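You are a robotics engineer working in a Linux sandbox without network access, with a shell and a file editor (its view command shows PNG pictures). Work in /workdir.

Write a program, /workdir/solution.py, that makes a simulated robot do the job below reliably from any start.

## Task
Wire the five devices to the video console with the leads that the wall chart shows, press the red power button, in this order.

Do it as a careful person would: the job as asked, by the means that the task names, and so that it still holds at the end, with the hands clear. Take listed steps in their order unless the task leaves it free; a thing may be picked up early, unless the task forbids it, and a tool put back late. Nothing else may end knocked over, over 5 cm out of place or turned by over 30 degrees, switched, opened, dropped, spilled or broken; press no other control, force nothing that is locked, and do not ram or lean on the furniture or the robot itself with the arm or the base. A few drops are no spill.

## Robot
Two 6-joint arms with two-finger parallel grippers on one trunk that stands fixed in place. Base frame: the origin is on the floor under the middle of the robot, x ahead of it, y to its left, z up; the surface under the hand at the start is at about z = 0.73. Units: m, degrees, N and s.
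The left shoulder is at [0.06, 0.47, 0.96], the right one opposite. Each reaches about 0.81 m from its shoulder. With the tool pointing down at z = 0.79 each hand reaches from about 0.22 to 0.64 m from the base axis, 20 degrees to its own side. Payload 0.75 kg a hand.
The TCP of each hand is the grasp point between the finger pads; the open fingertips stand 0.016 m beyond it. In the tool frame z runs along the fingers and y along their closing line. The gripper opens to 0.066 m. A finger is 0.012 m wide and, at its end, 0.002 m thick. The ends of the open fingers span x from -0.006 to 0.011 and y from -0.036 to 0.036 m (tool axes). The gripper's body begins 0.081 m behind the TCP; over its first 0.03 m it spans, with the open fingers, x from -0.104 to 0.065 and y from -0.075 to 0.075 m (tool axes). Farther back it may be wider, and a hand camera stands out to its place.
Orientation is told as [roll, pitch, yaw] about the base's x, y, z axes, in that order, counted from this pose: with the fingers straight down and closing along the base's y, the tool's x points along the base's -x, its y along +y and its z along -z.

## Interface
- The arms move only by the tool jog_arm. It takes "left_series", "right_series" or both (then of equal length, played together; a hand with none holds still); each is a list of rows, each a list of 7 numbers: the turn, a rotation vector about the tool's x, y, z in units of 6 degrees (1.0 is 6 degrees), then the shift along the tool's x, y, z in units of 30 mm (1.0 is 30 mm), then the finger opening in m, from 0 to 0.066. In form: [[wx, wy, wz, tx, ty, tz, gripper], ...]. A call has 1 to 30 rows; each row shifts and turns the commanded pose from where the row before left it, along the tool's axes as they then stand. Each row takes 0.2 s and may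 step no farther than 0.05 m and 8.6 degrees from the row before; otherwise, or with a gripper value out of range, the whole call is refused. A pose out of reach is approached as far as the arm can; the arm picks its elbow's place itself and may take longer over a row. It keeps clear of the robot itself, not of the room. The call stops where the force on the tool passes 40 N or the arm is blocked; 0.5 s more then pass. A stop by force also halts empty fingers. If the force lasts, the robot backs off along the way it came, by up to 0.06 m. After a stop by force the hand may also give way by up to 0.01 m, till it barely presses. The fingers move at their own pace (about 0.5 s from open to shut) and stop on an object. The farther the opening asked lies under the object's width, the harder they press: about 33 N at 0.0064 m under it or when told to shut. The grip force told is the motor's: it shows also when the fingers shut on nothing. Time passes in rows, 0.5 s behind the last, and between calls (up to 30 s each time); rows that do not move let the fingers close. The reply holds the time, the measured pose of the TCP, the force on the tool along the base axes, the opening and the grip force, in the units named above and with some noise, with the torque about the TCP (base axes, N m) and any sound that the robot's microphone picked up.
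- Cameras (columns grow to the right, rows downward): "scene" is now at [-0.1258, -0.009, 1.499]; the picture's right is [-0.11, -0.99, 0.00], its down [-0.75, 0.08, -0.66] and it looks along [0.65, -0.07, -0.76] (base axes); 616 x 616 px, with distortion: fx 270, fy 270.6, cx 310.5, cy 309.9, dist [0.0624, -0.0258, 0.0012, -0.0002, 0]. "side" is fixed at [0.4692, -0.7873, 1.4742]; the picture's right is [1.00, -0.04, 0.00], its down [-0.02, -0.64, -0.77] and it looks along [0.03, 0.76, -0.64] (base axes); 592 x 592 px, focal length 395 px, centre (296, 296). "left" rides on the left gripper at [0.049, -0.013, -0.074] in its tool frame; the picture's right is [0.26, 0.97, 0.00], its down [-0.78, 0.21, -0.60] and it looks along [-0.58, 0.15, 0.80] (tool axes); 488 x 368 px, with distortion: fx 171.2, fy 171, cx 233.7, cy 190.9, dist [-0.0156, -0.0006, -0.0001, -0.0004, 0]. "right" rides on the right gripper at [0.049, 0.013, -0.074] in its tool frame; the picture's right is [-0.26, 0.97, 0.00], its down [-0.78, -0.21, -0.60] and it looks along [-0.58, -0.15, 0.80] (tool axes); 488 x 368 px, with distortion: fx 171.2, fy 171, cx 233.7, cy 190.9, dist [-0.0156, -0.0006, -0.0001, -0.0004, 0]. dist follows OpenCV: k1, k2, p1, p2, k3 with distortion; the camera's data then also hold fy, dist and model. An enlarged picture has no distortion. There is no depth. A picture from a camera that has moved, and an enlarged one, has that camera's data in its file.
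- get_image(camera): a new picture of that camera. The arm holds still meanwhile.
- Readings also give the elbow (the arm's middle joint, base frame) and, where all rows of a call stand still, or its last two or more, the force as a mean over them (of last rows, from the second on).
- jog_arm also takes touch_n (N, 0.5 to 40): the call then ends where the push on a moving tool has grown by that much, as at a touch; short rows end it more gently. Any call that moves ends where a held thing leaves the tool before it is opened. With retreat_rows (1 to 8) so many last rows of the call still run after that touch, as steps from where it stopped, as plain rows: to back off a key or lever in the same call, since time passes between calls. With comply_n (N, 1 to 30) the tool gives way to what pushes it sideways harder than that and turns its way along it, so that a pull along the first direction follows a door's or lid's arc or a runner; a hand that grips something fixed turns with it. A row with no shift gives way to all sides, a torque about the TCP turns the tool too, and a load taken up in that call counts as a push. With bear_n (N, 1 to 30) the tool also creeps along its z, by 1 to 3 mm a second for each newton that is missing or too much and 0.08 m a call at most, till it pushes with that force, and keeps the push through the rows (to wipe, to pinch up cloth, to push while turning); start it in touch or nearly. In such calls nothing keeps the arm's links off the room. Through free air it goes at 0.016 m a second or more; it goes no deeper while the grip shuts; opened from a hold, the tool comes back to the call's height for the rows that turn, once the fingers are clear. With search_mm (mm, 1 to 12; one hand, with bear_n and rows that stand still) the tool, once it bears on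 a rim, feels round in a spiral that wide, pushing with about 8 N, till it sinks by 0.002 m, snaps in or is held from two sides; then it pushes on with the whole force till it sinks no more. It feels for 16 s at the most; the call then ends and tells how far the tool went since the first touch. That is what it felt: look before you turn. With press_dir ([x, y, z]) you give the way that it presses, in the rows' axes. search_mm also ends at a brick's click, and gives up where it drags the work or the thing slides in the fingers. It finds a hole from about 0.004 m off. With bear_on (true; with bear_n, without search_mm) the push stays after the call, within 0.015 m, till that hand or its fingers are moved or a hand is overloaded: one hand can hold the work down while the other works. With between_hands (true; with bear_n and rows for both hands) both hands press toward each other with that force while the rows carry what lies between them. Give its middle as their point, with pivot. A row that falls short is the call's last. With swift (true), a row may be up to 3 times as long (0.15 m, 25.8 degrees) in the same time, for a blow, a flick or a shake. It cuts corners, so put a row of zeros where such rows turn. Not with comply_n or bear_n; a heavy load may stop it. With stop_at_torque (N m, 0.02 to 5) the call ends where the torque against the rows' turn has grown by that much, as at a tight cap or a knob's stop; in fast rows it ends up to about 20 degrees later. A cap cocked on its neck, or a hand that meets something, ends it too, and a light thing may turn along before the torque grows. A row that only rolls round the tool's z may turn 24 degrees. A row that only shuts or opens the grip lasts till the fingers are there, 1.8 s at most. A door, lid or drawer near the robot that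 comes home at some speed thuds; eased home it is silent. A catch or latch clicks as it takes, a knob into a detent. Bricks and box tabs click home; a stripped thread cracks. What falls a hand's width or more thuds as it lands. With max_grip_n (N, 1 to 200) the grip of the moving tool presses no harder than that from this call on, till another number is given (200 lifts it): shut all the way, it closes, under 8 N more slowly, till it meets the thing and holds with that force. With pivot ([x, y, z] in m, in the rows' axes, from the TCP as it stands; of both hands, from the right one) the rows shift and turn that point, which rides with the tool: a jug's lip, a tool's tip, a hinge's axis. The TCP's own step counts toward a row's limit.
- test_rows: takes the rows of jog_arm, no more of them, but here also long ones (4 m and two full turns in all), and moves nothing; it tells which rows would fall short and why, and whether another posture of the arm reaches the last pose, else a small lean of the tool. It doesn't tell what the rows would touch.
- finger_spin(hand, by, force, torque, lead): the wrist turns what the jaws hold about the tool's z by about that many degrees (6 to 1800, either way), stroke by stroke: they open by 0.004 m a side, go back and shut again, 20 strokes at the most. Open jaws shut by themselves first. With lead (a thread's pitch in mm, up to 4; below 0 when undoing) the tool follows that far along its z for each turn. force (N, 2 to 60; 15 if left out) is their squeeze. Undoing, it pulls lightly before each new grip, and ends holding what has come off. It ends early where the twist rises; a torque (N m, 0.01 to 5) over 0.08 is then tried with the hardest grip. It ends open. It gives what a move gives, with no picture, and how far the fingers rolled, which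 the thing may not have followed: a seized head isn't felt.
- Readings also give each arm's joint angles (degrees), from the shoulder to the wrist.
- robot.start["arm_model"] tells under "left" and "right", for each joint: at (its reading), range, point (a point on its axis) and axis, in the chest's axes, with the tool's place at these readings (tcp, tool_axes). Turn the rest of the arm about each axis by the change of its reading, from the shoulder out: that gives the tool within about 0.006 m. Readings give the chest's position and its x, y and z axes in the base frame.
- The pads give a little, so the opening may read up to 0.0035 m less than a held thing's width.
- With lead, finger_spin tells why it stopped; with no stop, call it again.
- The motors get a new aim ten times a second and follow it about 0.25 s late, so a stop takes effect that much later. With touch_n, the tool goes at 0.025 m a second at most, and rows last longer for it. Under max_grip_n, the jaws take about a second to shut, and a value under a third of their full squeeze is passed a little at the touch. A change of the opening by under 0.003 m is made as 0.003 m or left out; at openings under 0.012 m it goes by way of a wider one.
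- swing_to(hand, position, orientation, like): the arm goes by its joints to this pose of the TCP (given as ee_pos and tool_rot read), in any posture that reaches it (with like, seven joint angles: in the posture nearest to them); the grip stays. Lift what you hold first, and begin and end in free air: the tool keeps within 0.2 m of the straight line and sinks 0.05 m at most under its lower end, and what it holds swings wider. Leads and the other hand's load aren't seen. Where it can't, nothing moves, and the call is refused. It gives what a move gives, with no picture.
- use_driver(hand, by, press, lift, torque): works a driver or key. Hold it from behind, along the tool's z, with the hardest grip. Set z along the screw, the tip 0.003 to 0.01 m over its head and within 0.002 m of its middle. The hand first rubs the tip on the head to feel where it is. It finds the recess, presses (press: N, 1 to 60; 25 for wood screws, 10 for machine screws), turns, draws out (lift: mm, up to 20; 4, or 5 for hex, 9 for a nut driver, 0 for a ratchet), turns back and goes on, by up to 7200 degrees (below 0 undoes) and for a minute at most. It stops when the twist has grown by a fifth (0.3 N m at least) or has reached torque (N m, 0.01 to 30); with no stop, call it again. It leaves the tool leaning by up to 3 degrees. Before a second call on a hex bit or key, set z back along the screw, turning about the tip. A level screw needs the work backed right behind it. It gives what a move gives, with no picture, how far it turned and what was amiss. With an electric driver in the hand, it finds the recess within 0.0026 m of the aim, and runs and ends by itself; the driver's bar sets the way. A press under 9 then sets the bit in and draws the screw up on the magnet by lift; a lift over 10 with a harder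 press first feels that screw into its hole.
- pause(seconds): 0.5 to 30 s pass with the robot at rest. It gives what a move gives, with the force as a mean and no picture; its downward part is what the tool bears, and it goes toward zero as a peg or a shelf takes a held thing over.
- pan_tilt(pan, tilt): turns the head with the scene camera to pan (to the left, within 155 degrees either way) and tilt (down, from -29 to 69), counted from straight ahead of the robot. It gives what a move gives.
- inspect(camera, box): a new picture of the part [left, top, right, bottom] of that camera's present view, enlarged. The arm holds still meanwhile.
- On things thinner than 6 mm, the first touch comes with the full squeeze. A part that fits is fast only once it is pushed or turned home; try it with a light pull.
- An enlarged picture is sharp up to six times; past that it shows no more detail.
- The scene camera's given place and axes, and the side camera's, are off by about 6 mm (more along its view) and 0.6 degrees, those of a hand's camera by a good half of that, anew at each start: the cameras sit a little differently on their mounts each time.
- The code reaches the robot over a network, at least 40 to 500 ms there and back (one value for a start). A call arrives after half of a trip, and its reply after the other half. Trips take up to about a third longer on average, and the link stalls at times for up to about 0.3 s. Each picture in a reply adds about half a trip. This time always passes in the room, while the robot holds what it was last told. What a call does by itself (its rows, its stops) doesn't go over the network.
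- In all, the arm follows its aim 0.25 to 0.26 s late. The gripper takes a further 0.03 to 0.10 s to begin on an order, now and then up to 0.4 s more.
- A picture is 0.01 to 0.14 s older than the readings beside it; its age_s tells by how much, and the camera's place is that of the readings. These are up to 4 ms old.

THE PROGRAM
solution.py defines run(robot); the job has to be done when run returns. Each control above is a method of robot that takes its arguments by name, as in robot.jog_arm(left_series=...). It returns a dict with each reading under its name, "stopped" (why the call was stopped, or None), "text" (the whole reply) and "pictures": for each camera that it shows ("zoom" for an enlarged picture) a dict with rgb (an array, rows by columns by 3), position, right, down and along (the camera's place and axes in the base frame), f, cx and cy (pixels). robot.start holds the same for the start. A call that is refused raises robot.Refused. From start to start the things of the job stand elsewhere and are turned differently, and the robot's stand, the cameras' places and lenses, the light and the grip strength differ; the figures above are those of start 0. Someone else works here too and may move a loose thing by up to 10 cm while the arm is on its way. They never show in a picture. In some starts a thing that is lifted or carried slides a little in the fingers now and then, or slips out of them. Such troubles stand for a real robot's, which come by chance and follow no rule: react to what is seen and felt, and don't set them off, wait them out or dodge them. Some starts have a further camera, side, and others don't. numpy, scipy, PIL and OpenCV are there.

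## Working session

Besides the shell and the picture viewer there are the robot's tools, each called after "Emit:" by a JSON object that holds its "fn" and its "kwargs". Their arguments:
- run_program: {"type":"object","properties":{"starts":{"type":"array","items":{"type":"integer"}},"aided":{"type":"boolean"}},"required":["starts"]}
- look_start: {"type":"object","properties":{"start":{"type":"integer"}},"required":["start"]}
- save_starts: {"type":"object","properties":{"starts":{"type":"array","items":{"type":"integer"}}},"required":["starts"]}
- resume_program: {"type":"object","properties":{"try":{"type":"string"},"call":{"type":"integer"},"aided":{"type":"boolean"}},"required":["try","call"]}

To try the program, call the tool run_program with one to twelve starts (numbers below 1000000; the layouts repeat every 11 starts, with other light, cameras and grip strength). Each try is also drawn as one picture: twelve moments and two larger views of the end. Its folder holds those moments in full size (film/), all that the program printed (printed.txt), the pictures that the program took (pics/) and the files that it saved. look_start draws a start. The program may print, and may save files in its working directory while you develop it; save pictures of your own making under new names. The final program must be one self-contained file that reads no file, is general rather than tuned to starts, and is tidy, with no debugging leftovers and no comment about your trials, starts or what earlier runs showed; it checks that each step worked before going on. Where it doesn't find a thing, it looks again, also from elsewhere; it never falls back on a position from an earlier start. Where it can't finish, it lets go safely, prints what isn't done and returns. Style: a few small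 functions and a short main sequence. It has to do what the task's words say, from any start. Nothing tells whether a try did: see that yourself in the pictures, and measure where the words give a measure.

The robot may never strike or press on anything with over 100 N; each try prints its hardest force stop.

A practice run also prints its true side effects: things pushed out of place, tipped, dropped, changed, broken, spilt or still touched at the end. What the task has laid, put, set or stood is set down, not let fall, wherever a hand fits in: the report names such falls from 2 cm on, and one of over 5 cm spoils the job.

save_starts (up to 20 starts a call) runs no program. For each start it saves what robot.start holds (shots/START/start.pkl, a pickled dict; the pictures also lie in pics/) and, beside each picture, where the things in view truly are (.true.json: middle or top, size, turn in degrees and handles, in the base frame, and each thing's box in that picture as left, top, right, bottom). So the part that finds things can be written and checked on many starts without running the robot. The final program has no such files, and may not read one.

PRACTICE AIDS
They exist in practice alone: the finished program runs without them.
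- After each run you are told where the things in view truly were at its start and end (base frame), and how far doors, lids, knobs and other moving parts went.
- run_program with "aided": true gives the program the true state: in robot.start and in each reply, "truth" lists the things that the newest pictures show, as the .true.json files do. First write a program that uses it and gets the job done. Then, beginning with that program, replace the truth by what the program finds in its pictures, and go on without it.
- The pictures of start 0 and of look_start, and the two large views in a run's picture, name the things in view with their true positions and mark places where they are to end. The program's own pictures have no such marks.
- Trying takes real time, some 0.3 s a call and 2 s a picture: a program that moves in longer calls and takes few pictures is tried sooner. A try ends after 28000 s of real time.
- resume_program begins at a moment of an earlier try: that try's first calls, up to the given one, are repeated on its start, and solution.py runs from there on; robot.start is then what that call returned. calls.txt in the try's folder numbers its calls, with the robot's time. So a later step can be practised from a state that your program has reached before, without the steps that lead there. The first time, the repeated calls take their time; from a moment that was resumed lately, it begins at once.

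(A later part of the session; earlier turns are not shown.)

View /workdir/tmp/a.png

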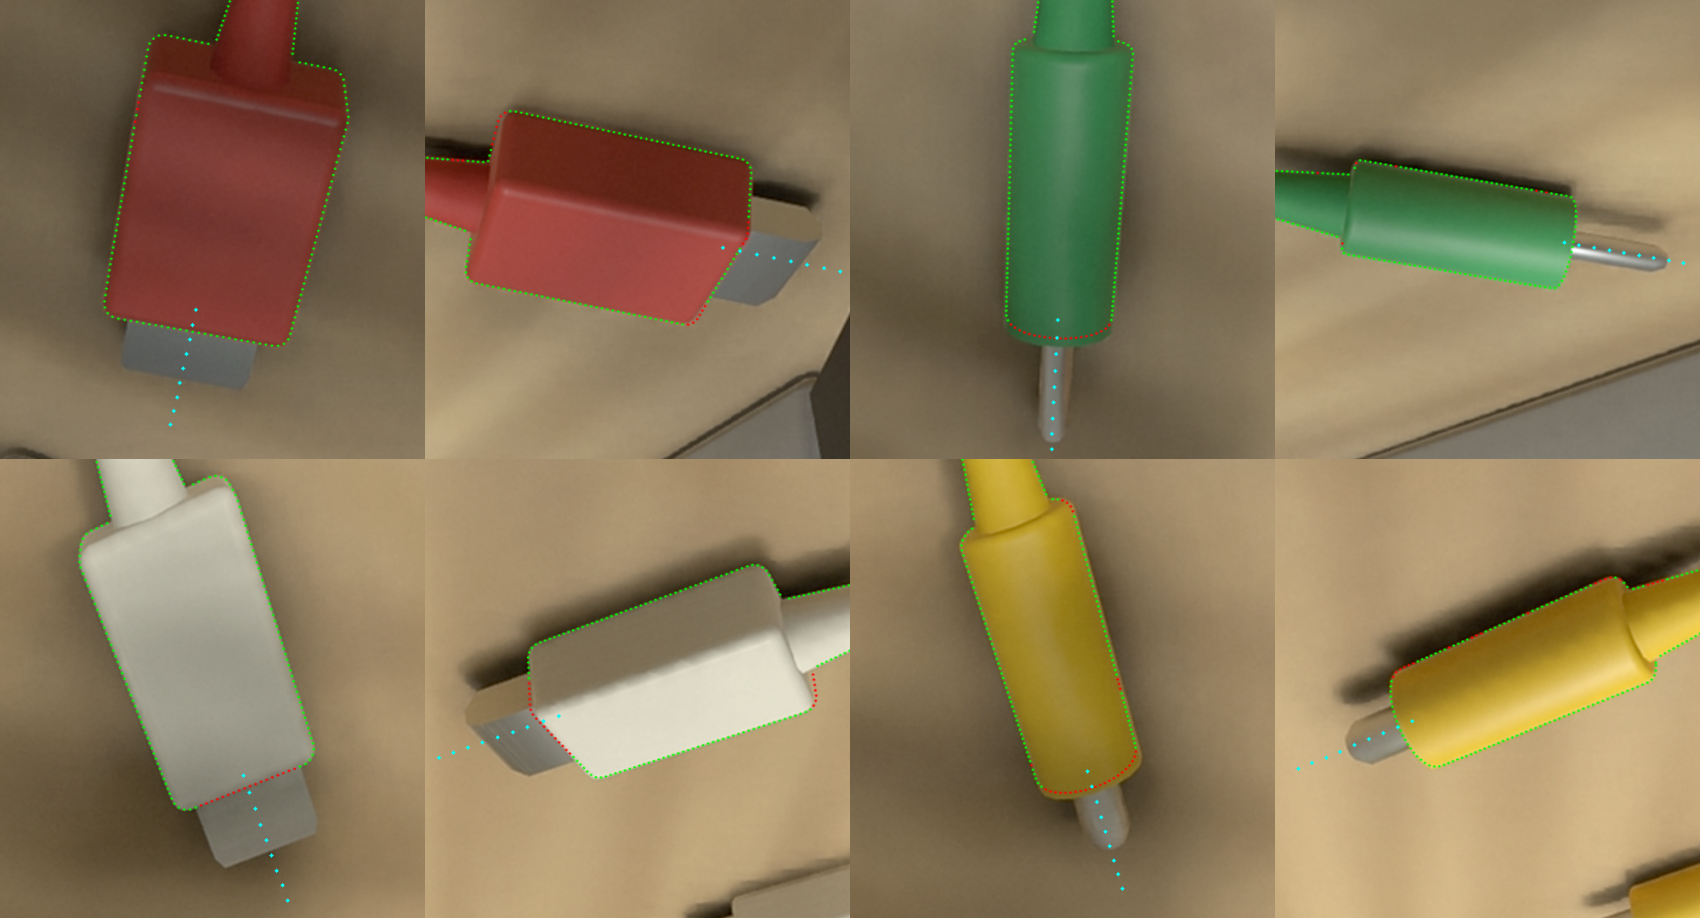

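```bash
cd /workdir; ls; ls dev runs shots; wc -l dev/*.py; cat dev/vis1.py dev/vis2.py
```

```text
dev
pics
runs
shots
solution.py
start0
tmp
dev:
base0.py
base1.py
geo.py
kin.py
m1.py
m2.py
m3.py
m4.py
m5.py
m6.py
m7.py
m8.py
m9.py
mont.py
plot.py
vis1.py
vis2.py
vis3.py

runs:
002_start0
003_start0
004_start0
005_start0
005_start3
005_start6
006_start0

shots:
0
1
10
2
3
4
5
6
7
8
9
   28 dev/base0.py
   75 dev/base1.py
   17 dev/geo.py
   23 dev/kin.py
   48 dev/m1.py
   35 dev/m2.py
   25 dev/m3.py
   44 dev/m4.py
   21 dev/m5.py
   22 dev/m6.py
   17 dev/m7.py
   42 dev/m8.py
   42 dev/m9.py
   16 dev/mont.py
   13 dev/plot.py
   25 dev/vis1.py
  100 dev/vis2.py
   52 dev/vis3.py
  645 total
import numpy as np, cv2
from scipy.spatial.transform import Rotation as Rot
def pose(R=np.eye(3), p=(0,0,0)):
    T=np.eye(4); T[:3,:3]=R; T[:3,3]=p; return T
def inv(T): return pose(T[:3,:3].T, -T[:3,:3].T@T[:3,3])
def apply(T,P): return np.asarray(P)@T[:3,:3].T+T[:3,3]
def twist(x): return pose(Rot.from_rotvec(x[3:]).as_matrix(), x[:3])
def untwist(T): return np.r_[T[:3,3],Rot.from_matrix(T[:3,:3]).as_rotvec()]
class View:
    def __init__(s,pic):
        s.rgb=np.asarray(pic['rgb'],np.float32)
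        s.f=np.array([pic['f'],pic.get('fy',pic['f'])]); s.c=np.array([pic['cx'],pic['cy']])-0.5
        s.dist=np.array(pic.get('dist',np.zeros(5)),float)
        s.T=pose(Rot.from_matrix(np.array([pic['right'],pic['down'],pic['along']]).T).as_matrix(),pic['position'])
        s.size=np.array(s.rgb.shape[1::-1])
    def pix(s,Q):
        n=Q[...,:2]/np.maximum(Q[...,2:],1e-3)
        if s.dist.any():
            k1,k2,p1,p2,k3=s.dist; x,y=n[...,0],n[...,1]; r=np.minimum(x*x+y*y,4); k=1+r*(k1+r*(k2+r*k3))
            n=np.stack([x*k+2*p1*x*y+p2*(r+2*x*x),y*k+p1*(r+2*y*y)+2*p2*x*y],-1)
        return n*s.f+s.c
def sample(img,uv):
    u=uv.reshape(-1,uv.shape[-2],2).astype(np.float32)
    return cv2.remap(img,u[...,0],u[...,1],cv2.INTER_LINEAR,borderMode=cv2.BORDER_REPLICATE).reshape(uv.shape[:-1]+img.shape[2:])
def unit(v): return v/np.maximum(np.linalg.norm(v,axis=-1,keepdims=True),1e-12)
from vis1 import *
FINGER=[np.array(h) for h in (
  [[.006,0,.016],[-.006,0,.016],[.006,.002,.016],[-.030,.004,-.058],[.019,.005,-.045],[.019,.028,-.045],[-.030,.03,-.058]],
  [[.024,.006,-.046],[.024,.029,-.046],[.020,.030,-.062],[-.030,.004,-.058],[-.030,.008,-.085],[.02,.04,-.07],[-.03,.04,-.085],[.02,.008,-.07]])]
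def finger_mask(view,tool_in_cam,opening,grow=0.0012):
    m=np.zeros(view.rgb.shape[:2],np.uint8)
    for hull in FINGER:
        for sg in(-1,1):
            P=(hull+[0,opening/2,0])*[1,sg,1]
            P=(P[:,None]+grow*np.r_[np.eye(3),-np.eye(3)]).reshape(-1,3)
            uv=np.clip(view.pix(apply(tool_in_cam,P)),-8000,8000)
            cv2.fillConvexPoly(m,cv2.convexHull(uv.round().astype(np.int32)),1)
    return m
def line(a,b,side,ch,step,tag=0):
    a,b=np.array(a,float),np.array(b,float); n=max(2,int(np.linalg.norm(b-a)/step))
    P=a+(b-a)*((np.arange(n)+.5)/n)[:,None]
    return np.c_[P,np.tile(np.r_[unit(b-a),side,ch,tag],(n,1))]
ROW=dict(y=np.array([.255,.168,.088,.044,0,-.044,-.088,-.1544,-.2434,-.3357]),z=.0258,
  size=np.array([[.0065,.0065],[.01525,.0057],[.0045,.0045],[.0133,.0057]]),foot=0.0003,top=0.0479,back=0.1091)
KIND=[0,1,1,0,1,2,3,2,1,3]
BOXES=[(.2855,.2235),(.209,.127),(.1125,-.1125),(-.125,-.185),(-.1975,-.2895),(-.3055,-.3675)]
def row_edges(R=ROW):
    E=[]
    for k,(a,b) in enumerate(BOXES):
        a,b=a-.004,b+.004
        E.append(line([0,a,R['foot']],[0,b,R['foot']],[0,0,-1],1,.003,20))
        E.append(line([0,a,R['top']],[0,b,R['top']],[0,0,1],0,.003,21))
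    E.append(line([R['back'],.108,.05],[R['back'],-.108,.05],[1,0,1],1,.003,22))
    for i,(y,k) in enumerate(zip(R['y'],KIND)):
        w,h=R['size'][k]/2; z=R['z']
        if k in(0,2):
            a=np.arange(16)*np.pi/8; c,s=np.cos(a),np.sin(a); o=0*a
            E.append(np.c_[o,y+w*c,z+h*s,o,-s,c,o,c,s,o,o+i])
        else:
            for sg in(-1,1):
                E.append(line([0,y-w*.85,z+sg*h],[0,y+w*.85,z+sg*h],[0,0,sg],0,.002,i))
                E.append(line([0,y+sg*w,z-h*.7],[0,y+sg*w,z+h*.7],[0,sg,0],0,.001,i))
    return np.vstack(E)
def project_edges(view,T,E):
    Q=apply(T,E[:,:3]); uv=view.pix(Q)
    t=unit(view.pix(Q+1e-4*E[:,3:6]@T[:3,:3].T)-uv); n=np.c_[-t[:,1],t[:,0]]
    n*=np.sign((n*(view.pix(Q+1e-4*E[:,6:9]@T[:3,:3].T)-uv)).sum(1))[:,None]
    ok=(Q[:,2]>.02)&(uv>3).all(1)&(uv<view.size-4).all(1)
    return uv,n,t,ok
def find_edges(view,T,E,planes,hidden,reach):
    uv,n,t,ok=project_edges(view,T,E)
    s=np.arange(-reach-2,reach+2.1,.5)
    line_=uv[:,None]+s[:,None]*n[:,None]
    prof=sum(sample(planes,line_+k*t[:,None]) for k in(-1,0,1))/3
    level=cv2.blur(prof[...,-1],(25,1))[:,3:-3]+20
    prof=prof[np.arange(len(E)),:,E[:,9].astype(int)]
    raw=(prof[:,6:]-prof[:,:-6]); g=raw/level; s=s[3:-3]
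    hid=sample(hidden,line_)>0; hid=hid[:,6:]|hid[:,:-6]
    g[hid]=0
    j=np.clip((g*(1-.4*(s/reach)**2)).argmax(1),1,len(s)-2); r=np.arange(len(E))
    peak=g[r,j]
    w=np.clip(raw-.5*raw[r,j][:,None],0,None)*(np.abs(s-s[j][:,None])<=3)
    off=(w*s).sum(1)/np.maximum(w.sum(1),1e-9)
    ok&=~hid[:,len(s)//2]
    return uv+off[:,None]*n,n,np.where(ok&(np.abs(s[j])<reach),peak,0),ok
def solve(view,T,P,target,n,w,T0,info,scale,iters=4):
    for _ in range(iters):
        uv=view.pix(apply(T,P)); r=((target-uv)*n).sum(1)
        J=np.stack([((view.pix(apply(T@twist(d*1e-5),P))-uv)*n).sum(1)/1e-5 for d in np.eye(6)],1)
        k=w/(1+(r/scale)**2)**2/scale**2
        H=J.T@(J*k[:,None])+info
        T=T@twist(np.linalg.solve(H,J.T@(k*r)-info@untwist(inv(T0)@T)))
    return T,r,H
def row_planes(view):
    rgb=view.rgb; lum=rgb.mean(2)
    return np.dstack([lum/.25,(rgb[...,0]-rgb[...,2]-.25*lum)/.21,lum]).astype(np.float32)
def fit_row(view,T0,hidden,E,sp=.008,sr=.05):
    """T0: row->camera"""
    planes=row_planes(view); px=view.f[0]/171
    cam=inv(T0)[:3,3]; shift=pose(p=(0,cam[1],.025))
    E=E.copy(); E[:,:3]-=shift[:3,3]; T0=T0@shift; T=T0
    E=E[np.abs(E[:,1])<max(.22,1.3*np.linalg.norm(cam[[0,2]]))]
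    info=np.diag(1/np.r_[[sp]*3,[sr]*3]**2)
    def stage(T,E,reach):
        q,n,peak,ok=find_edges(view,T,E,planes,hidden,reach); w=np.clip(2*peak-.5,0,1)
        T,r,H=solve(view,T,E[:,:3],q,n,w*.2,T0,info,max(reach/4,.5)); return T,(q,n,w,ok,r,H)
    lines=E[(E[:,10]==20)|(E[:,10]==21)]; holes=E[E[:,10]<20]
    for reach in(16,10,6): T,_=stage(T,lines,reach*px**.5)
    sm=cv2.GaussianBlur(np.log(planes[...,-1]+25)*4,(0,0),.7*px)
    def score(T):
        uv,n,t,ok=project_edges(view,T,holes); ok&=sample(hidden,uv[None])[0]==0
        return (np.clip(sample(sm,(uv+1.5*px*n)[None])-sample(sm,(uv-1.5*px*n)[None]),-1,1)[0]*ok).sum()
    T=max((T@pose(p=(0,y,z)) for y in np.arange(-.022,.0221,.001) for z in(-.002,0,.002)),key=score)
    for reach in(4*px,3*px**.7,2.5*px**.5,2.5*px**.5): T,o=stage(T,E,reach)
    return T@inv(shift),E+np.r_[shift[:3,3],np.zeros(8)],o
def draw(view,T,E,o=None,hidden=None,k=2):
    im=np.clip(255*(view.rgb/255)**.7,0,255).astype(np.uint8)[:,:,::-1].copy()
    im=cv2.resize(im,None,fx=k,fy=k,interpolation=cv2.INTER_CUBIC)
    if hidden is not None:
        cs,_=cv2.findContours(cv2.resize(hidden,None,fx=k,fy=k,interpolation=cv2.INTER_NEAREST),0,1); cv2.drawContours(im,cs,-1,(255,200,0),1)
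    uv,n,t,ok=project_edges(view,T,E)
    for i in np.nonzero(ok)[0]:
        col=(255,0,255) if o is None else ((0,255,0) if o[2][i]>.3 and abs(o[4][i])<1 else (0,0,255) if o[3][i] else (255,0,0))
        cv2.circle(im,tuple(((uv[i]+.5)*k*16-8).astype(int)),14,col,-1,cv2.LINE_AA,4)
    return im
```

```bash
cd /workdir; cat dev/vis3.py dev/kin.py dev/base0.py dev/geo.py dev/mont.py dev/m3.py
```

```text
from vis2 import *
def ball():
    lat,lon=np.meshgrid(np.radians(np.arange(0,91,15)),np.radians(np.arange(0,91,15)))
    return np.unique(np.stack([np.sin(lat),np.cos(lat)*np.cos(lon),np.cos(lat)*np.sin(lon)],-1).reshape(-1,3).round(9),axis=0)
def rounded_box(x0,x1,w,h,r):
    c=ball()*r+[(x1-x0)/2-r,w/2-r,h/2-r]
    return np.vstack([c*[a,b,d] for a in(-1,1) for b in(-1,1) for d in(-1,1)])+[(x0+x1)/2,0,0]
def turned(profile):
    a=np.arange(48)*np.pi/24
    return np.vstack([np.c_[0*a+x,r*np.cos(a),r*np.sin(a)] for x,r in profile])
def rounded_rod(x0,x1,d,r):
    a=np.radians([0,22,45,68,90])
    return turned([(x+s*r*(np.sin(t)-1),d/2+r*(np.cos(t)-1)) for x,s in((x0,-1),(x1,1)) for t in a])
def plug_parts(flat,x):
    w,h,L,r,rl,r0,r1=x
    body=rounded_box(-L,0,w,h,r) if flat else rounded_rod(-L,0,w,r)
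    return [body,turned([(-L,r0),(-L-rl,r1)])]
def outline(view,T,parts,step=3):
    """rows: part, i, j, fraction"""
    uvs=[view.pix(apply(T,P)) for P in parts]; hulls=[cv2.convexHull(u.astype(np.float32),returnPoints=False)[:,0] for u in uvs]
    out=[]
    for k,(uv,h) in enumerate(zip(uvs,hulls)):
        h2=np.roll(h,-1); s=np.r_[0,np.cumsum(np.linalg.norm(uv[h2]-uv[h],axis=1))]
        at=np.arange(0,s[-1],max(step,s[-1]/150)); e=np.searchsorted(s,at,'right')-1; f=(at-s[e])/(s[e+1]-s[e]); i,j=h[e],h2[e]
        p=uv[i]+(uv[j]-uv[i])*f[:,None]; keep=np.ones(len(p),bool)
        for m,(u2,h3) in enumerate(zip(uvs,hulls)):
            if m!=k: c=u2[h3].astype(np.float32); keep&=[cv2.pointPolygonTest(c,tuple(map(float,a)),True)<-2 for a in p]
        out.append(np.c_[0*f+k,i,j,f][keep])
    return np.vstack(out)
def outline_edges(parts,O):
    E=[]
    for k,P in enumerate(parts):
        o=O[O[:,0]==k]; a,b=P[o[:,1].astype(int)],P[o[:,2].astype(int)]; X=a+(b-a)*o[:,3:]
        E.append(np.c_[X,unit(b-a),unit(P.mean(0)-X),0*o[:,0],o[:,0]])
    return np.vstack(E)
def chroma(rgb): return rgb/(rgb.sum(-1,keepdims=True)+15)
def find_edges2(view,T,E,planes,hidden,reach):
    uv,n,t,ok=project_edges(view,T,E); r=np.arange(len(E))
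    s=np.arange(-reach-3,reach+3.1,.5); path=uv[:,None]+s[:,None]*n[:,None]
    prof=sum(sample(planes,path+k*t[:,None]) for k in(-1,0,1))[r,:,E[:,9].astype(int)]/3
    rgb=sum(sample(view.rgb,path+k*t[:,None]) for k in(-1,0,1))
    g=prof[:,6:]-prof[:,:-6]; d=rgb[:,5:-1]-rgb[:,1:-5]; s=s[3:-3]
    hid=sample(hidden,path)>0; hid=hid[:,6:]|hid[:,:-6]; g[hid]=0
    j=(g*(1-.4*(s/reach)**2)).argmax(1); peak=g[r,j]
    step=(d*unit(d[r,j])[:,None]).sum(2)*(np.abs(s-s[j][:,None])<=3)
    w=np.clip(step-.5*step.max(1,keepdims=True),0,None)
    off=(w*s).sum(1)/np.maximum(w.sum(1),1e-9)
    ok&=~hid[:,len(s)//2]
    return uv+off[:,None]*n,n,np.where(ok&(np.abs(s[j])<reach),peak,0),ok
def plugness(view,col):
    c=chroma(cv2.GaussianBlur(view.rgb,(0,0),.6)); r,g,b=c[...,0],c[...,1],c[...,2]
    return {'red':(r-g-.1)/.3,'green':(g-r+.05)/.25,'blue':(b-r+.1)/.3,'yellow':(g-b-.1)/.2,'white':(b-r+.22)/.15}[col][...,None].repeat(2,2).astype(np.float32)
from vis1 import *
R0=np.diag([-1.,1,-1])
def tool_pose(r,side): return pose(Rot.from_euler('xyz',r[side+'_tool_rot'],degrees=True).as_matrix()@R0,r[side+'_ee_pos'])
class Chain:
    def __init__(s,m,chest=(0,0,.96)):
        k=[0,1,3,4,5,6]; s.k=k
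        s.at=np.radians(m['at'])[k]; s.range=np.radians(m['range'])[k]
        s.point=np.array(m['point'])[k]+chest; s.axis=unit(np.array(m['axis'])[k])
        s.tool=pose(Rot.from_matrix(np.array(m['tool_axes']).T).as_matrix(),np.array(m['tcp'])+chest)
    def forward(s,q):
        T=np.eye(4); ax=[];pt=[]
        for a,p,d in zip(s.axis,s.point,q-s.at):
            ax.append(T[:3,:3]@a); pt.append(apply(T,p))
            R=cv2.Rodrigues(a*d)[0]; T=T@pose(R,p-R@p)
        T=T@s.tool; ax=np.array(ax)
        J=np.c_[np.cross(ax,T[:3,3]-np.array(pt))@T[:3,:3],ax@T[:3,:3]].T
        return T,J
    def inverse(s,T,q):
        for _ in range(30):
            F,J=s.forward(q); e=untwist(inv(F)@T)
            if np.abs(e).max()<1e-6: break
            q=q+np.clip(np.linalg.solve(J.T@J+1e-7*np.eye(6),J.T@e),-.3,.3)
        return q
import numpy as np, cv2, pickle, time
from scipy.spatial.transform import Rotation as Rot
R0 = np.diag([-1.0, 1.0, -1.0])
def rpy2R(rpy): return Rot.from_euler('xyz', rpy, degrees=True).as_matrix() @ R0
def R2rpy(R): return Rot.from_matrix(R @ R0).as_euler('xyz', degrees=True)
class Arm:
    def __init__(s, robot, side):
        s.robot, s.side = robot, side
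        s.update(robot.start); s.cp, s.cR = s.p.copy(), s.R.copy(); s.g = 0.066
    def update(s, r):
        s.r = r
        s.p = np.array(r[s.side + '_ee_pos']); s.R = rpy2R(r[s.side + '_tool_rot'])
        s.f = np.array(r[s.side + '_force'])
    def rows(s, p, R, g, step=0.03, turn=6, n=None):
        rv = Rot.from_matrix(s.cR.T @ R).as_rotvec()
        n = n or max(1, int(np.ceil(np.linalg.norm(p - s.cp) / step)), int(np.ceil(np.degrees(np.linalg.norm(rv)) / turn)))
        out, Rc = [], s.cR
        for i in range(n):
            out.append(list(np.degrees(rv) / n / 6) + list(Rc.T @ (p - s.cp) / n / 0.03) + [g])
            Rc = Rc @ Rot.from_rotvec(rv / n).as_matrix()
        return [[float(v) for v in r] for r in out]
    def move(s, p, R=None, g=None, step=0.03, n=None, **kw):
        p = np.array(p, float); R = s.cR if R is None else R; g = s.g if g is None else g
        r = s.robot.jog_arm(**{s.side + '_series': s.rows(p, R, g, step, n=n)}, **kw)
        s.cp, s.cR, s.g = p, R, g
        s.update(r)
        print(s.side, 'cmd', p.round(4), R2rpy(R).round(1), 'got', s.p, R2rpy(s.R).round(1), 'F', s.f, 't', r['time'], r['stopped'], list(r['pictures']))
        return r
import numpy as np, cv2, json
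def load(f):
    f=f[:-4] if f.endswith('.png') else f
    c=json.load(open(f+'.json')); c={k:(np.array(v) if isinstance(v,list) else v) for k,v in c.items()}
    c['rgb']=cv2.imread(f+'.png')[:,:,::-1].copy(); return c
def KD(c): return np.array([[c['f'],0,c['cx']],[0,c.get('fy',c['f']),c['cy']],[0,0,1.]]), np.array(c.get('dist',np.zeros(5)),float)
def axes(c):
    A=np.array([c['right'],c['down'],c['along']]).T
    u,_,v=np.linalg.svd(A); return u@v
def proj(c,P):
    P=np.atleast_2d(P); Q=(P-c['position'])@axes(c); K,D=KD(c)
    return cv2.projectPoints(Q,np.zeros(3),np.zeros(3),K,D)[0][:,0]
def rays(c,uv):
    K,D=KD(c); n=cv2.undistortPoints(np.atleast_2d(uv).astype(float)[:,None],K,D)[:,0]
    return np.c_[n,np.ones(len(n))]@axes(c).T
def hit(c,uv,ax,val):
    d=rays(c,uv); t=(val-c['position'][ax])/d[:,ax]; return c['position']+d*t[:,None]
import cv2, sys, numpy as np
def mont(files, out, cols=3, scale=1.0, label=True):
    ims=[]
    for f in files:
        im = cv2.imread(f) if isinstance(f,str) else f
        if scale!=1: im=cv2.resize(im,None,fx=scale,fy=scale,interpolation=cv2.INTER_AREA if scale<1 else cv2.INTER_CUBIC)
        if label and isinstance(f,str): cv2.putText(im,f.split('/')[-1][:-4],(3,14),0,0.5,(0,255,255),1)
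        ims.append(im)
    h=max(i.shape[0] for i in ims); w=max(i.shape[1] for i in ims)
    rows=(len(ims)+cols-1)//cols
    M=np.zeros((rows*h,cols*w,3),np.uint8)
    for k,i in enumerate(ims):
        M[k//cols*h:k//cols*h+i.shape[0],k%cols*w:k%cols*w+i.shape[1]]=i
    cv2.imwrite(out,M)
if __name__=='__main__':
    mont(sys.argv[4:],sys.argv[1],int(sys.argv[2]),float(sys.argv[3]))
import sys; sys.path.insert(0,'dev')
from vis2 import *
from geo import load
from mont import mont
import glob,pickle
np.set_printoptions(precision=2,suppress=True,linewidth=170)
def mount(side):
    s=1 if side=='right' else -1
    al=unit(np.array([-.5765,-.1528*s,.8027])); r=unit(np.array([-.2562*s,.9666,0])); r=unit(r-al*(r@al))
    return pose(np.c_[r,np.cross(al,r),al],[.0485,.0129*s,-.0737])
W=pose(p=(.527,.007,.73))
if __name__=='__main__':
    ims=[];E0=row_edges();res=[]
    fs=sorted(glob.glob('runs/004_start0/pics/*_left.png')+glob.glob('runs/004_start0/pics/*_right.png'))[2:]+sorted(glob.glob('runs/00[23]_start0/pics/0[1-9]*_left.png')+glob.glob('runs/002_start0/pics/0[1-9]*_right.png'))
    for f in fs:
        side='left' if 'left' in f else 'right'; v=View(load(f)); M=mount(side)
        op=.019 if '003_' in f else .066
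        h=finger_mask(v,inv(M)@pose(p=(-.001,-.0017,.004)),op,.002)
        T,E,o=fit_row(v,inv(v.T)@W,h,E0)
        tr=W@inv(T)@inv(M); rd=v.T@inv(M)
        good=(o[2]>.3)&(abs(o[4])<1)
        print(f[5:],(rd[:3,3]*1000).round(),'dp',(tr[:3,3]-rd[:3,3])*1000,'dr',np.degrees(Rot.from_matrix(tr[:3,:3]@rd[:3,:3].T).as_rotvec()),good.sum(),o[3].sum(),'rms %.2f'%o[4][good].std())
        ims.append(draw(v,T,E,o,h)[100:560]); res.append((f,T,op,good.sum()/max(1,o[3].sum())))
    pickle.dump(res,open('tmp/rowfits.pkl','wb'))
    mont([ims[i] for i in (0,1,5,7,8,12,15,17)],'tmp/a.png',2)
```

View /workdir/start0/pics/000_scene.png

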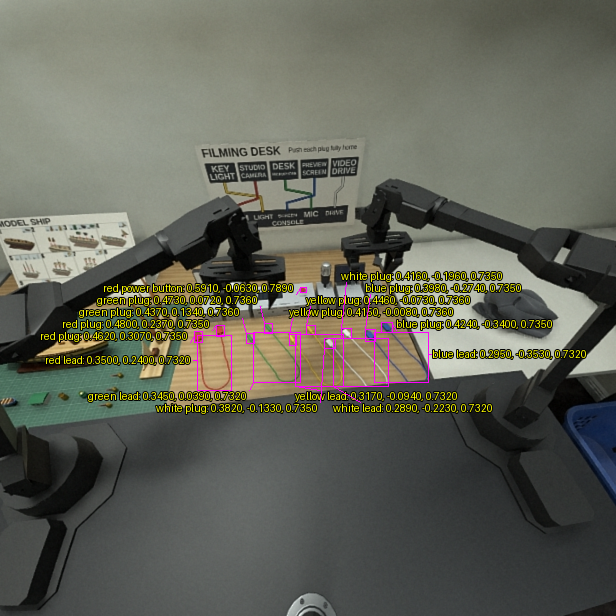

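```bash
cd /workdir; ls runs/003_start0/pics runs/004_start0/pics runs/002_start0/pics | grep png | tr '\n' ' '; python3 dev/mont.py tmp/a.png 2 1 runs/004_start0/pics/00[5678]_*.png; cat shots/0/pics/000_scene.true.json | head -c 3000; cat dev/m8.py dev/m9.py
```

```text
000_left.png 000_right.png 000_scene.png 000_side.png 005_scene.png 006_zoom.png 007_zoom.png 008_zoom.png 009_zoom.png 011_left.png 012_zoom.png 015_left.png 016_zoom.png 018_left.png 019_zoom.png 023_right.png 024_zoom.png 026_right.png 027_zoom.png 030_right.png 031_zoom.png 000_left.png 000_right.png 000_scene.png 000_side.png 004_left.png 006_left.png 008_zoom.png 010_zoom.png 011_zoom.png 015_zoom.png 017_left.png 018_zoom.png 019_zoom.png 021_left.png 022_zoom.png 023_zoom.png 024_zoom.png 026_zoom.png 000_left.png 000_right.png 000_scene.png 000_side.png 005_scene.png 006_zoom.png 007_zoom.png 008_zoom.png 010_left.png 011_zoom.png 014_left.png 015_zoom.png 017_left.png 018_zoom.png 021_left.png 022_zoom.png 024_left.png 025_zoom.png 028_left.png 029_zoom.png 030_zoom.png 032_left.png 033_zoom.png 037_right.png 038_zoom.png 040_right.png 041_zoom.png 044_right.png 045_zoom.png 047_right.png 048_zoom.png 051_right.png 052_zoom.png 054_right.png 055_zoom.png 057_zoom.png 059_right.png 060_zoom.png {"time_s": 0.0, "things": [{"name": "yellow lead", "centre": [0.317, -0.094, 0.732], "corners": [[0.239, -0.098, 0.732], [0.257, -0.148, 0.732], [0.426, -0.082, 0.736], [0.395, -0.017, 0.736]], "top_z": 0.736, "box": [295, 334, 343, 386]}, {"name": "yellow plug", "centre": [0.415, -0.008, 0.736], "size": [0.012, 0.012, 0.048], "yaw": -64.0, "tilt": 90, "foot_top_z": [0.73, 0.742], "box": [289, 334, 296, 345]}, {"name": "yellow plug", "centre": [0.446, -0.073, 0.736], "size": [0.012, 0.012, 0.048], "yaw":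 -64.0, "tilt": 90, "foot_top_z": [0.73, 0.742], "box": [306, 325, 315, 334]}, {"name": "red lead", "centre": [0.35, 0.24, 0.732], "corners": [[0.272, 0.246, 0.732], [0.283, 0.194, 0.732], [0.459, 0.231, 0.735], [0.441, 0.301, 0.735]], "top_z": 0.735, "box": [197, 335, 231, 390]}, {"name": "red plug", "centre": [0.462, 0.307, 0.735], "size": [0.02, 0.011, 0.047], "yaw": -75.0, "tilt": 90, "foot_top_z": [0.73, 0.741], "box": [194, 331, 202, 342]}, {"name": "red plug", "centre": [0.48, 0.237, 0.735], "size": [0.02, 0.011, 0.047], "yaw": -75.0, "tilt": 90, "foot_top_z": [0.73, 0.741], "box": [216, 325, 224, 336]}, {"name": "green lead", "centre": [0.345, 0.039, 0.732], "corners": [[0.264, 0.024, 0.732], [0.285, -0.021, 0.732], [0.453, 0.06, 0.736], [0.416, 0.122, 0.736]], "top_z": 0.736, "box": [253, 332, 300, 382]}, {"name": "green plug", "centre": [0.437, 0.134, 0.736], "size": [0.012, 0.012, 0.052], "yaw": -59.0, "tilt": 90, "foot_top_z": [0.73, 0.742], "box": [246, 333, 254, 343]}, {"name": "green plug", "centre": [0.473, 0.072, 0.736], "size": [0.012, 0.012, 0.052], "yaw": -59.0, "tilt": 90, "foot_top_z": [0.73, 0.742], "box": [264, 323, 272, 333]}, {"name": "blue lead", "centre": [0.295, -0.353, 0.732], "corners": [[0.212, -0.355, 0.732], [0.235, -0.407, 0.732], [0.404, -0.348, 0.735], [0.378, -0.282, 0.735]], "top_z": 0.735, "box": [374, 332, 428, 382]}, {"name": "blue plug", "centre": [0.398, -0.274, 0.735], "size": [0.02, 0.011, 0.047], "yaw": -68.0, "tilt": 90, "foot_top_z": [0.73, 0.741], "box": [365, 329, 375, 341]}, {"name": "blue plug", "centre": [0.424, -0.34, 0.735], "size": [0.02, 0.011, 0.047], "yaw": -68.0, "tilt": 90, "foot_top_z": [0.73, 0.741], "box": [381, 322, 392, 332]}, {"name": "white lead", "centre": [0.289, -0.223, 0.732], "corners": [[0.208, -0.235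, 0.732], [0.227, -0.28, 0.732], [0.398, -0.206, 0.735], [0.363, -0.143, 0.735]], "top_z": 0.735, "box": [333, 338, 388, 386]}, {"name": "white plug", "centre": [0.382, -0.133, 0.735], "size": [0.016, 0.01, 0.047], "yaw": -62.0, "tilt": 90, "foot_top_z": [0.73, 0.74], "box": [324, 338, 335, 348]}, {"name": "white plug", "centre": [0.416, -0.196, 0.735], "size": [0.016, 0.01, 0.047], "yaw": -62.0, "tilt": 90, "foot_top_z": [0.73, 0.74], "box": [341, 328, 351, 338]}, {"name": "red power button", "centre": [0.591, -0.063, 0.789], "moves": "slides", "axis": [0.0, 0.0, -1.0], "now": -0.0, "shut_open": [0.0, 0.003], "box": [300, 287, 306, 292]}]}import sys; sys.path.insert(0,'dev')
from m3 import *
np.set_printoptions(precision=2,suppress=True,linewidth=200,floatmode='fixed',sign=' ')
# finger edges: A (tip, rear), B (tip, front), C (up the front inner edge), D (up the rear outer edge), A2 (outer tip corner)
def edges(x,op):
    A=np.array([.006,x[0],.016]); B=np.array([x[1],x[0],x[2]]); C=np.array([x[3],x[4],-.02]); A2=np.array([.006,x[5],x[6]]); D=np.array([x[7],x[8],-.015]); E=[]
    for sg in(-1,1):
        f=lambda P:(P+[0,op/2,0])*[1,sg,1]
        def seg(a,b,side,n,tag):
            a,b=f(a),f(b); P=a+(b-a)*np.linspace(.15,.9,n)[:,None]
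            return np.c_[P,np.tile(np.r_[unit(b-a),np.array(side)*[1,sg,1],0,tag],(n,1))]
        E+=[seg(A,B,[0,-1,0],8,0),seg(B,C,[0,-1,0],16,1),seg(A2,D,[1,0,1],16,2)]
    return np.vstack(E)
items=[]
for st in (0,3,6):
    am,log=pickle.load(open(f'runs/005_start{st}/log.pkl','rb'))
    for side in('left','right'):
        items.append([inv(mount(side))@pose(p=(0,0,.002)),[(View(d['pic']),.0659) for d in log if d['side']==side and d['tag']=='wide'][:8],side,st])
items[0][1]+=[(View(load('runs/003_start0/pics/'+f)),o) for f,o in(('008_zoom',.0448),('010_zoom',.0448),('006_left',.0448))]
for st in (1,2,4,5,7,8,9,10):
    s=pickle.load(open(f'shots/{st}/start.pkl','rb'))
    for side in('left','right'): items.append([inv(mount(side)),[(View(s['pictures'][side]),.0659)],side,st])
x=np.array([0,-.005,.014,-.019,.003,.0015,.016,.012,.016]); x0=x.copy()
for it,reach in enumerate([12,10,8,6,5,4,3,3,3,3]):
    N=len(x)+6*len(items); H=np.zeros((N,N)); b=np.zeros(N); tot=[]
    H[:9,:9]=np.eye(9)/.004**2; b[:9]=(x0-x)/.004**2
    for k,(T,grp,side,st) in enumerate(items):
        sl=slice(9+6*k,15+6*k); pi=1/np.r_[[.002]*3,[.004]*3]**2; H[sl,sl]+=np.diag(pi); b[sl]-=pi*untwist(T@mount(side))
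        for v,op in grp:
            E=edges(x,op); dE=[(edges(x+1e-7*d,op)[:,:3]-E[:,:3])/1e-7 for d in np.eye(len(x))]
            q,n,peak,ok=find_edges(v,T,E,row_planes(v),np.zeros(v.rgb.shape[:2],np.uint8),reach*(v.f[0]/171)**.5); w=np.clip(peak-1,0,1)/len(grp)**.5
            P=E[:,:3]; uv=v.pix(apply(T,P)); r=((q-uv)*n).sum(1); J=np.zeros((len(E),N))
            if it>1:
              for j,d in enumerate(dE): J[:,j]=((v.pix(apply(T,P+d*1e-6))-uv)*n).sum(1)/1e-6
            for j,d in enumerate(np.eye(6)): J[:,9+6*k+j]=((v.pix(apply(twist(d*1e-6)@T,P))-uv)*n).sum(1)/1e-6
            sc=max(reach/3,.5); kk=w/(1+(r/sc)**2)**2
            H+=J.T@(J*kk[:,None]); b+=J.T@(kk*r); tot.append(r[w>.1])
    d=np.linalg.solve(H,b); x=x+d[:9]
    for k,i in enumerate(items): i[0]=twist(d[9+6*k:15+6*k])@i[0]
    print(x*1000,np.median(np.abs(np.concatenate(tot))).round(3))
for T,g,side,st in items: e=untwist(mount(side)@T); print(st,side,e[:3]*1e3,np.degrees(e[3:]))
mont([draw(g[0][0],T,edges(x,g[0][1]))[230:530,150:750] for T,g,side,st in items[:9]],'tmp/a.png',3)
import sys; sys.path.insert(0,'dev')
from m3 import *
from vis3 import *
np.set_printoptions(precision=2,suppress=True,linewidth=200,floatmode='fixed',sign=' ')
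ba=dict(pickle.load(open('tmp/ba.pkl','rb'))); P4='runs/004_start0/pics/'
sets={'red':(1,[.02,.011],(.48,.237,.7355),15,[('014_left','015'),('024_left','025'),('010_left','011')]),
'green':(0,[.012,.012],None,31,[('017_left','018',(.437,.134,.736)),('021_left','022',(.473,.072,.736))]),
'white':(1,[.016,.01],(.416,-.196,.735),28,[('040_right','041'),('051_right','052')]),
'yellow':(0,[.012,.012],(.446,-.073,.736),26,[('044_right','045'),('047_right','048')])}
ims=[]
for col,(flat,wh,c,yaw,pics) in sets.items():
    x=np.r_[wh,.028,.0012,.010,.0036,.0026]; items=[]
    for p in pics:
        v=View(load(P4+p[1]+'_zoom')); cc=p[2] if len(p)>2 else c
        T=ba[P4+p[0]+'.png']@inv(W)@pose(Rot.from_euler('z',yaw,degrees=True).as_matrix(),cc)@pose(p=(.014,0,0))
        pl=plugness(v,col); m=cv2.morphologyEx((pl[...,0]>.6).astype(np.uint8),cv2.MORPH_OPEN,np.ones((27,27),np.uint8))
        k,l,st,ce=cv2.connectedComponentsWithStats(m); q=apply(T,[-.014,0,0]); uv=v.pix(q); j=1+np.linalg.norm(ce[1:]-uv,axis=1).argmin()
        T=pose(p=np.r_[(ce[j]-uv)/v.f*q[2],0])@T
        items.append([T,v,pl,T.copy()])
    for it,reach in enumerate([20,15,10,8,6,5,4,4,4,4,4,4]):
        N=7+6*len(items); H=np.diag(np.r_[1e14,[1e4]*6,np.zeros(N-7)]); b=np.zeros(N); tot=[];vis=[]
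        for k,(T,v,pl,T0) in enumerate(items):
            parts=plug_parts(flat,x); O=outline(v,T,parts); E=outline_edges(parts,O)
            dE=[(outline_edges(plug_parts(flat,x+1e-7*d),O)[:,:3]-E[:,:3])/1e-7 for d in np.eye(7)]
            q,n,peak,ok=find_edges2(v,T,E,pl,np.zeros(v.rgb.shape[:2],np.uint8),reach); w=np.clip(peak*4-.5,0,1)
            P=E[:,:3]; uv=v.pix(apply(T,P)); r=((q-uv)*n).sum(1); J=np.zeros((len(E),N))
            if it>2:
              for j,d in enumerate(dE): J[:,j]=((v.pix(apply(T,P+d*1e-6))-uv)*n).sum(1)/1e-6
            for j,d in enumerate(np.eye(6)): J[:,7+6*k+j]=((v.pix(apply(T@twist(d*1e-6),P))-uv)*n).sum(1)/1e-6
            sl=slice(7+6*k,13+6*k); pi=1/np.r_[[.01]*3,.005,.005,.1]**2; H[sl,sl]+=np.diag(pi); b[sl]-=pi*untwist(inv(T0)@T)
            sc=max(reach/4,.7); kk=w/(1+(r/sc)**2)**2
            H+=J.T@(J*kk[:,None]); b+=J.T@(kk*r); tot.append(r[w>.1]); vis.append((v,T,E,(q,n,w,ok,r)))
        d=np.linalg.solve(H,b); x=x+d[:7]
        for k,i in enumerate(items): i[0]=i[0]@twist(d[7+6*k:13+6*k])
    print(col,x*1000,np.median(np.abs(np.concatenate(tot))).round(3))
    for T,v,pl,T0 in items: e=untwist(inv(T0)@T); print('    ',e[:3]*1e3,np.degrees(e[3:]))
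    for v,T,E,o in vis[:2]:
        im=draw(v,T,E,o,k=2); cx,cy=(v.pix(apply(T,[-.01,0,0]))*2).astype(int)
        for d in np.arange(0,.0161,.002): cv2.circle(im,tuple((v.pix(apply(T,[d,0,0]))*2+.5).astype(int)),2,(255,255,0),-1)
        im=cv2.copyMakeBorder(im,300,300,300,300,0); ims.append(im[cy+30:cy+570,cx+50:cx+550])
    pickle.dump((x,[(i[0],i[1]) for i in items]),open(f'tmp/plug_{col}.pkl','wb'))
mont(ims,'tmp/a.png',4,.85)
```

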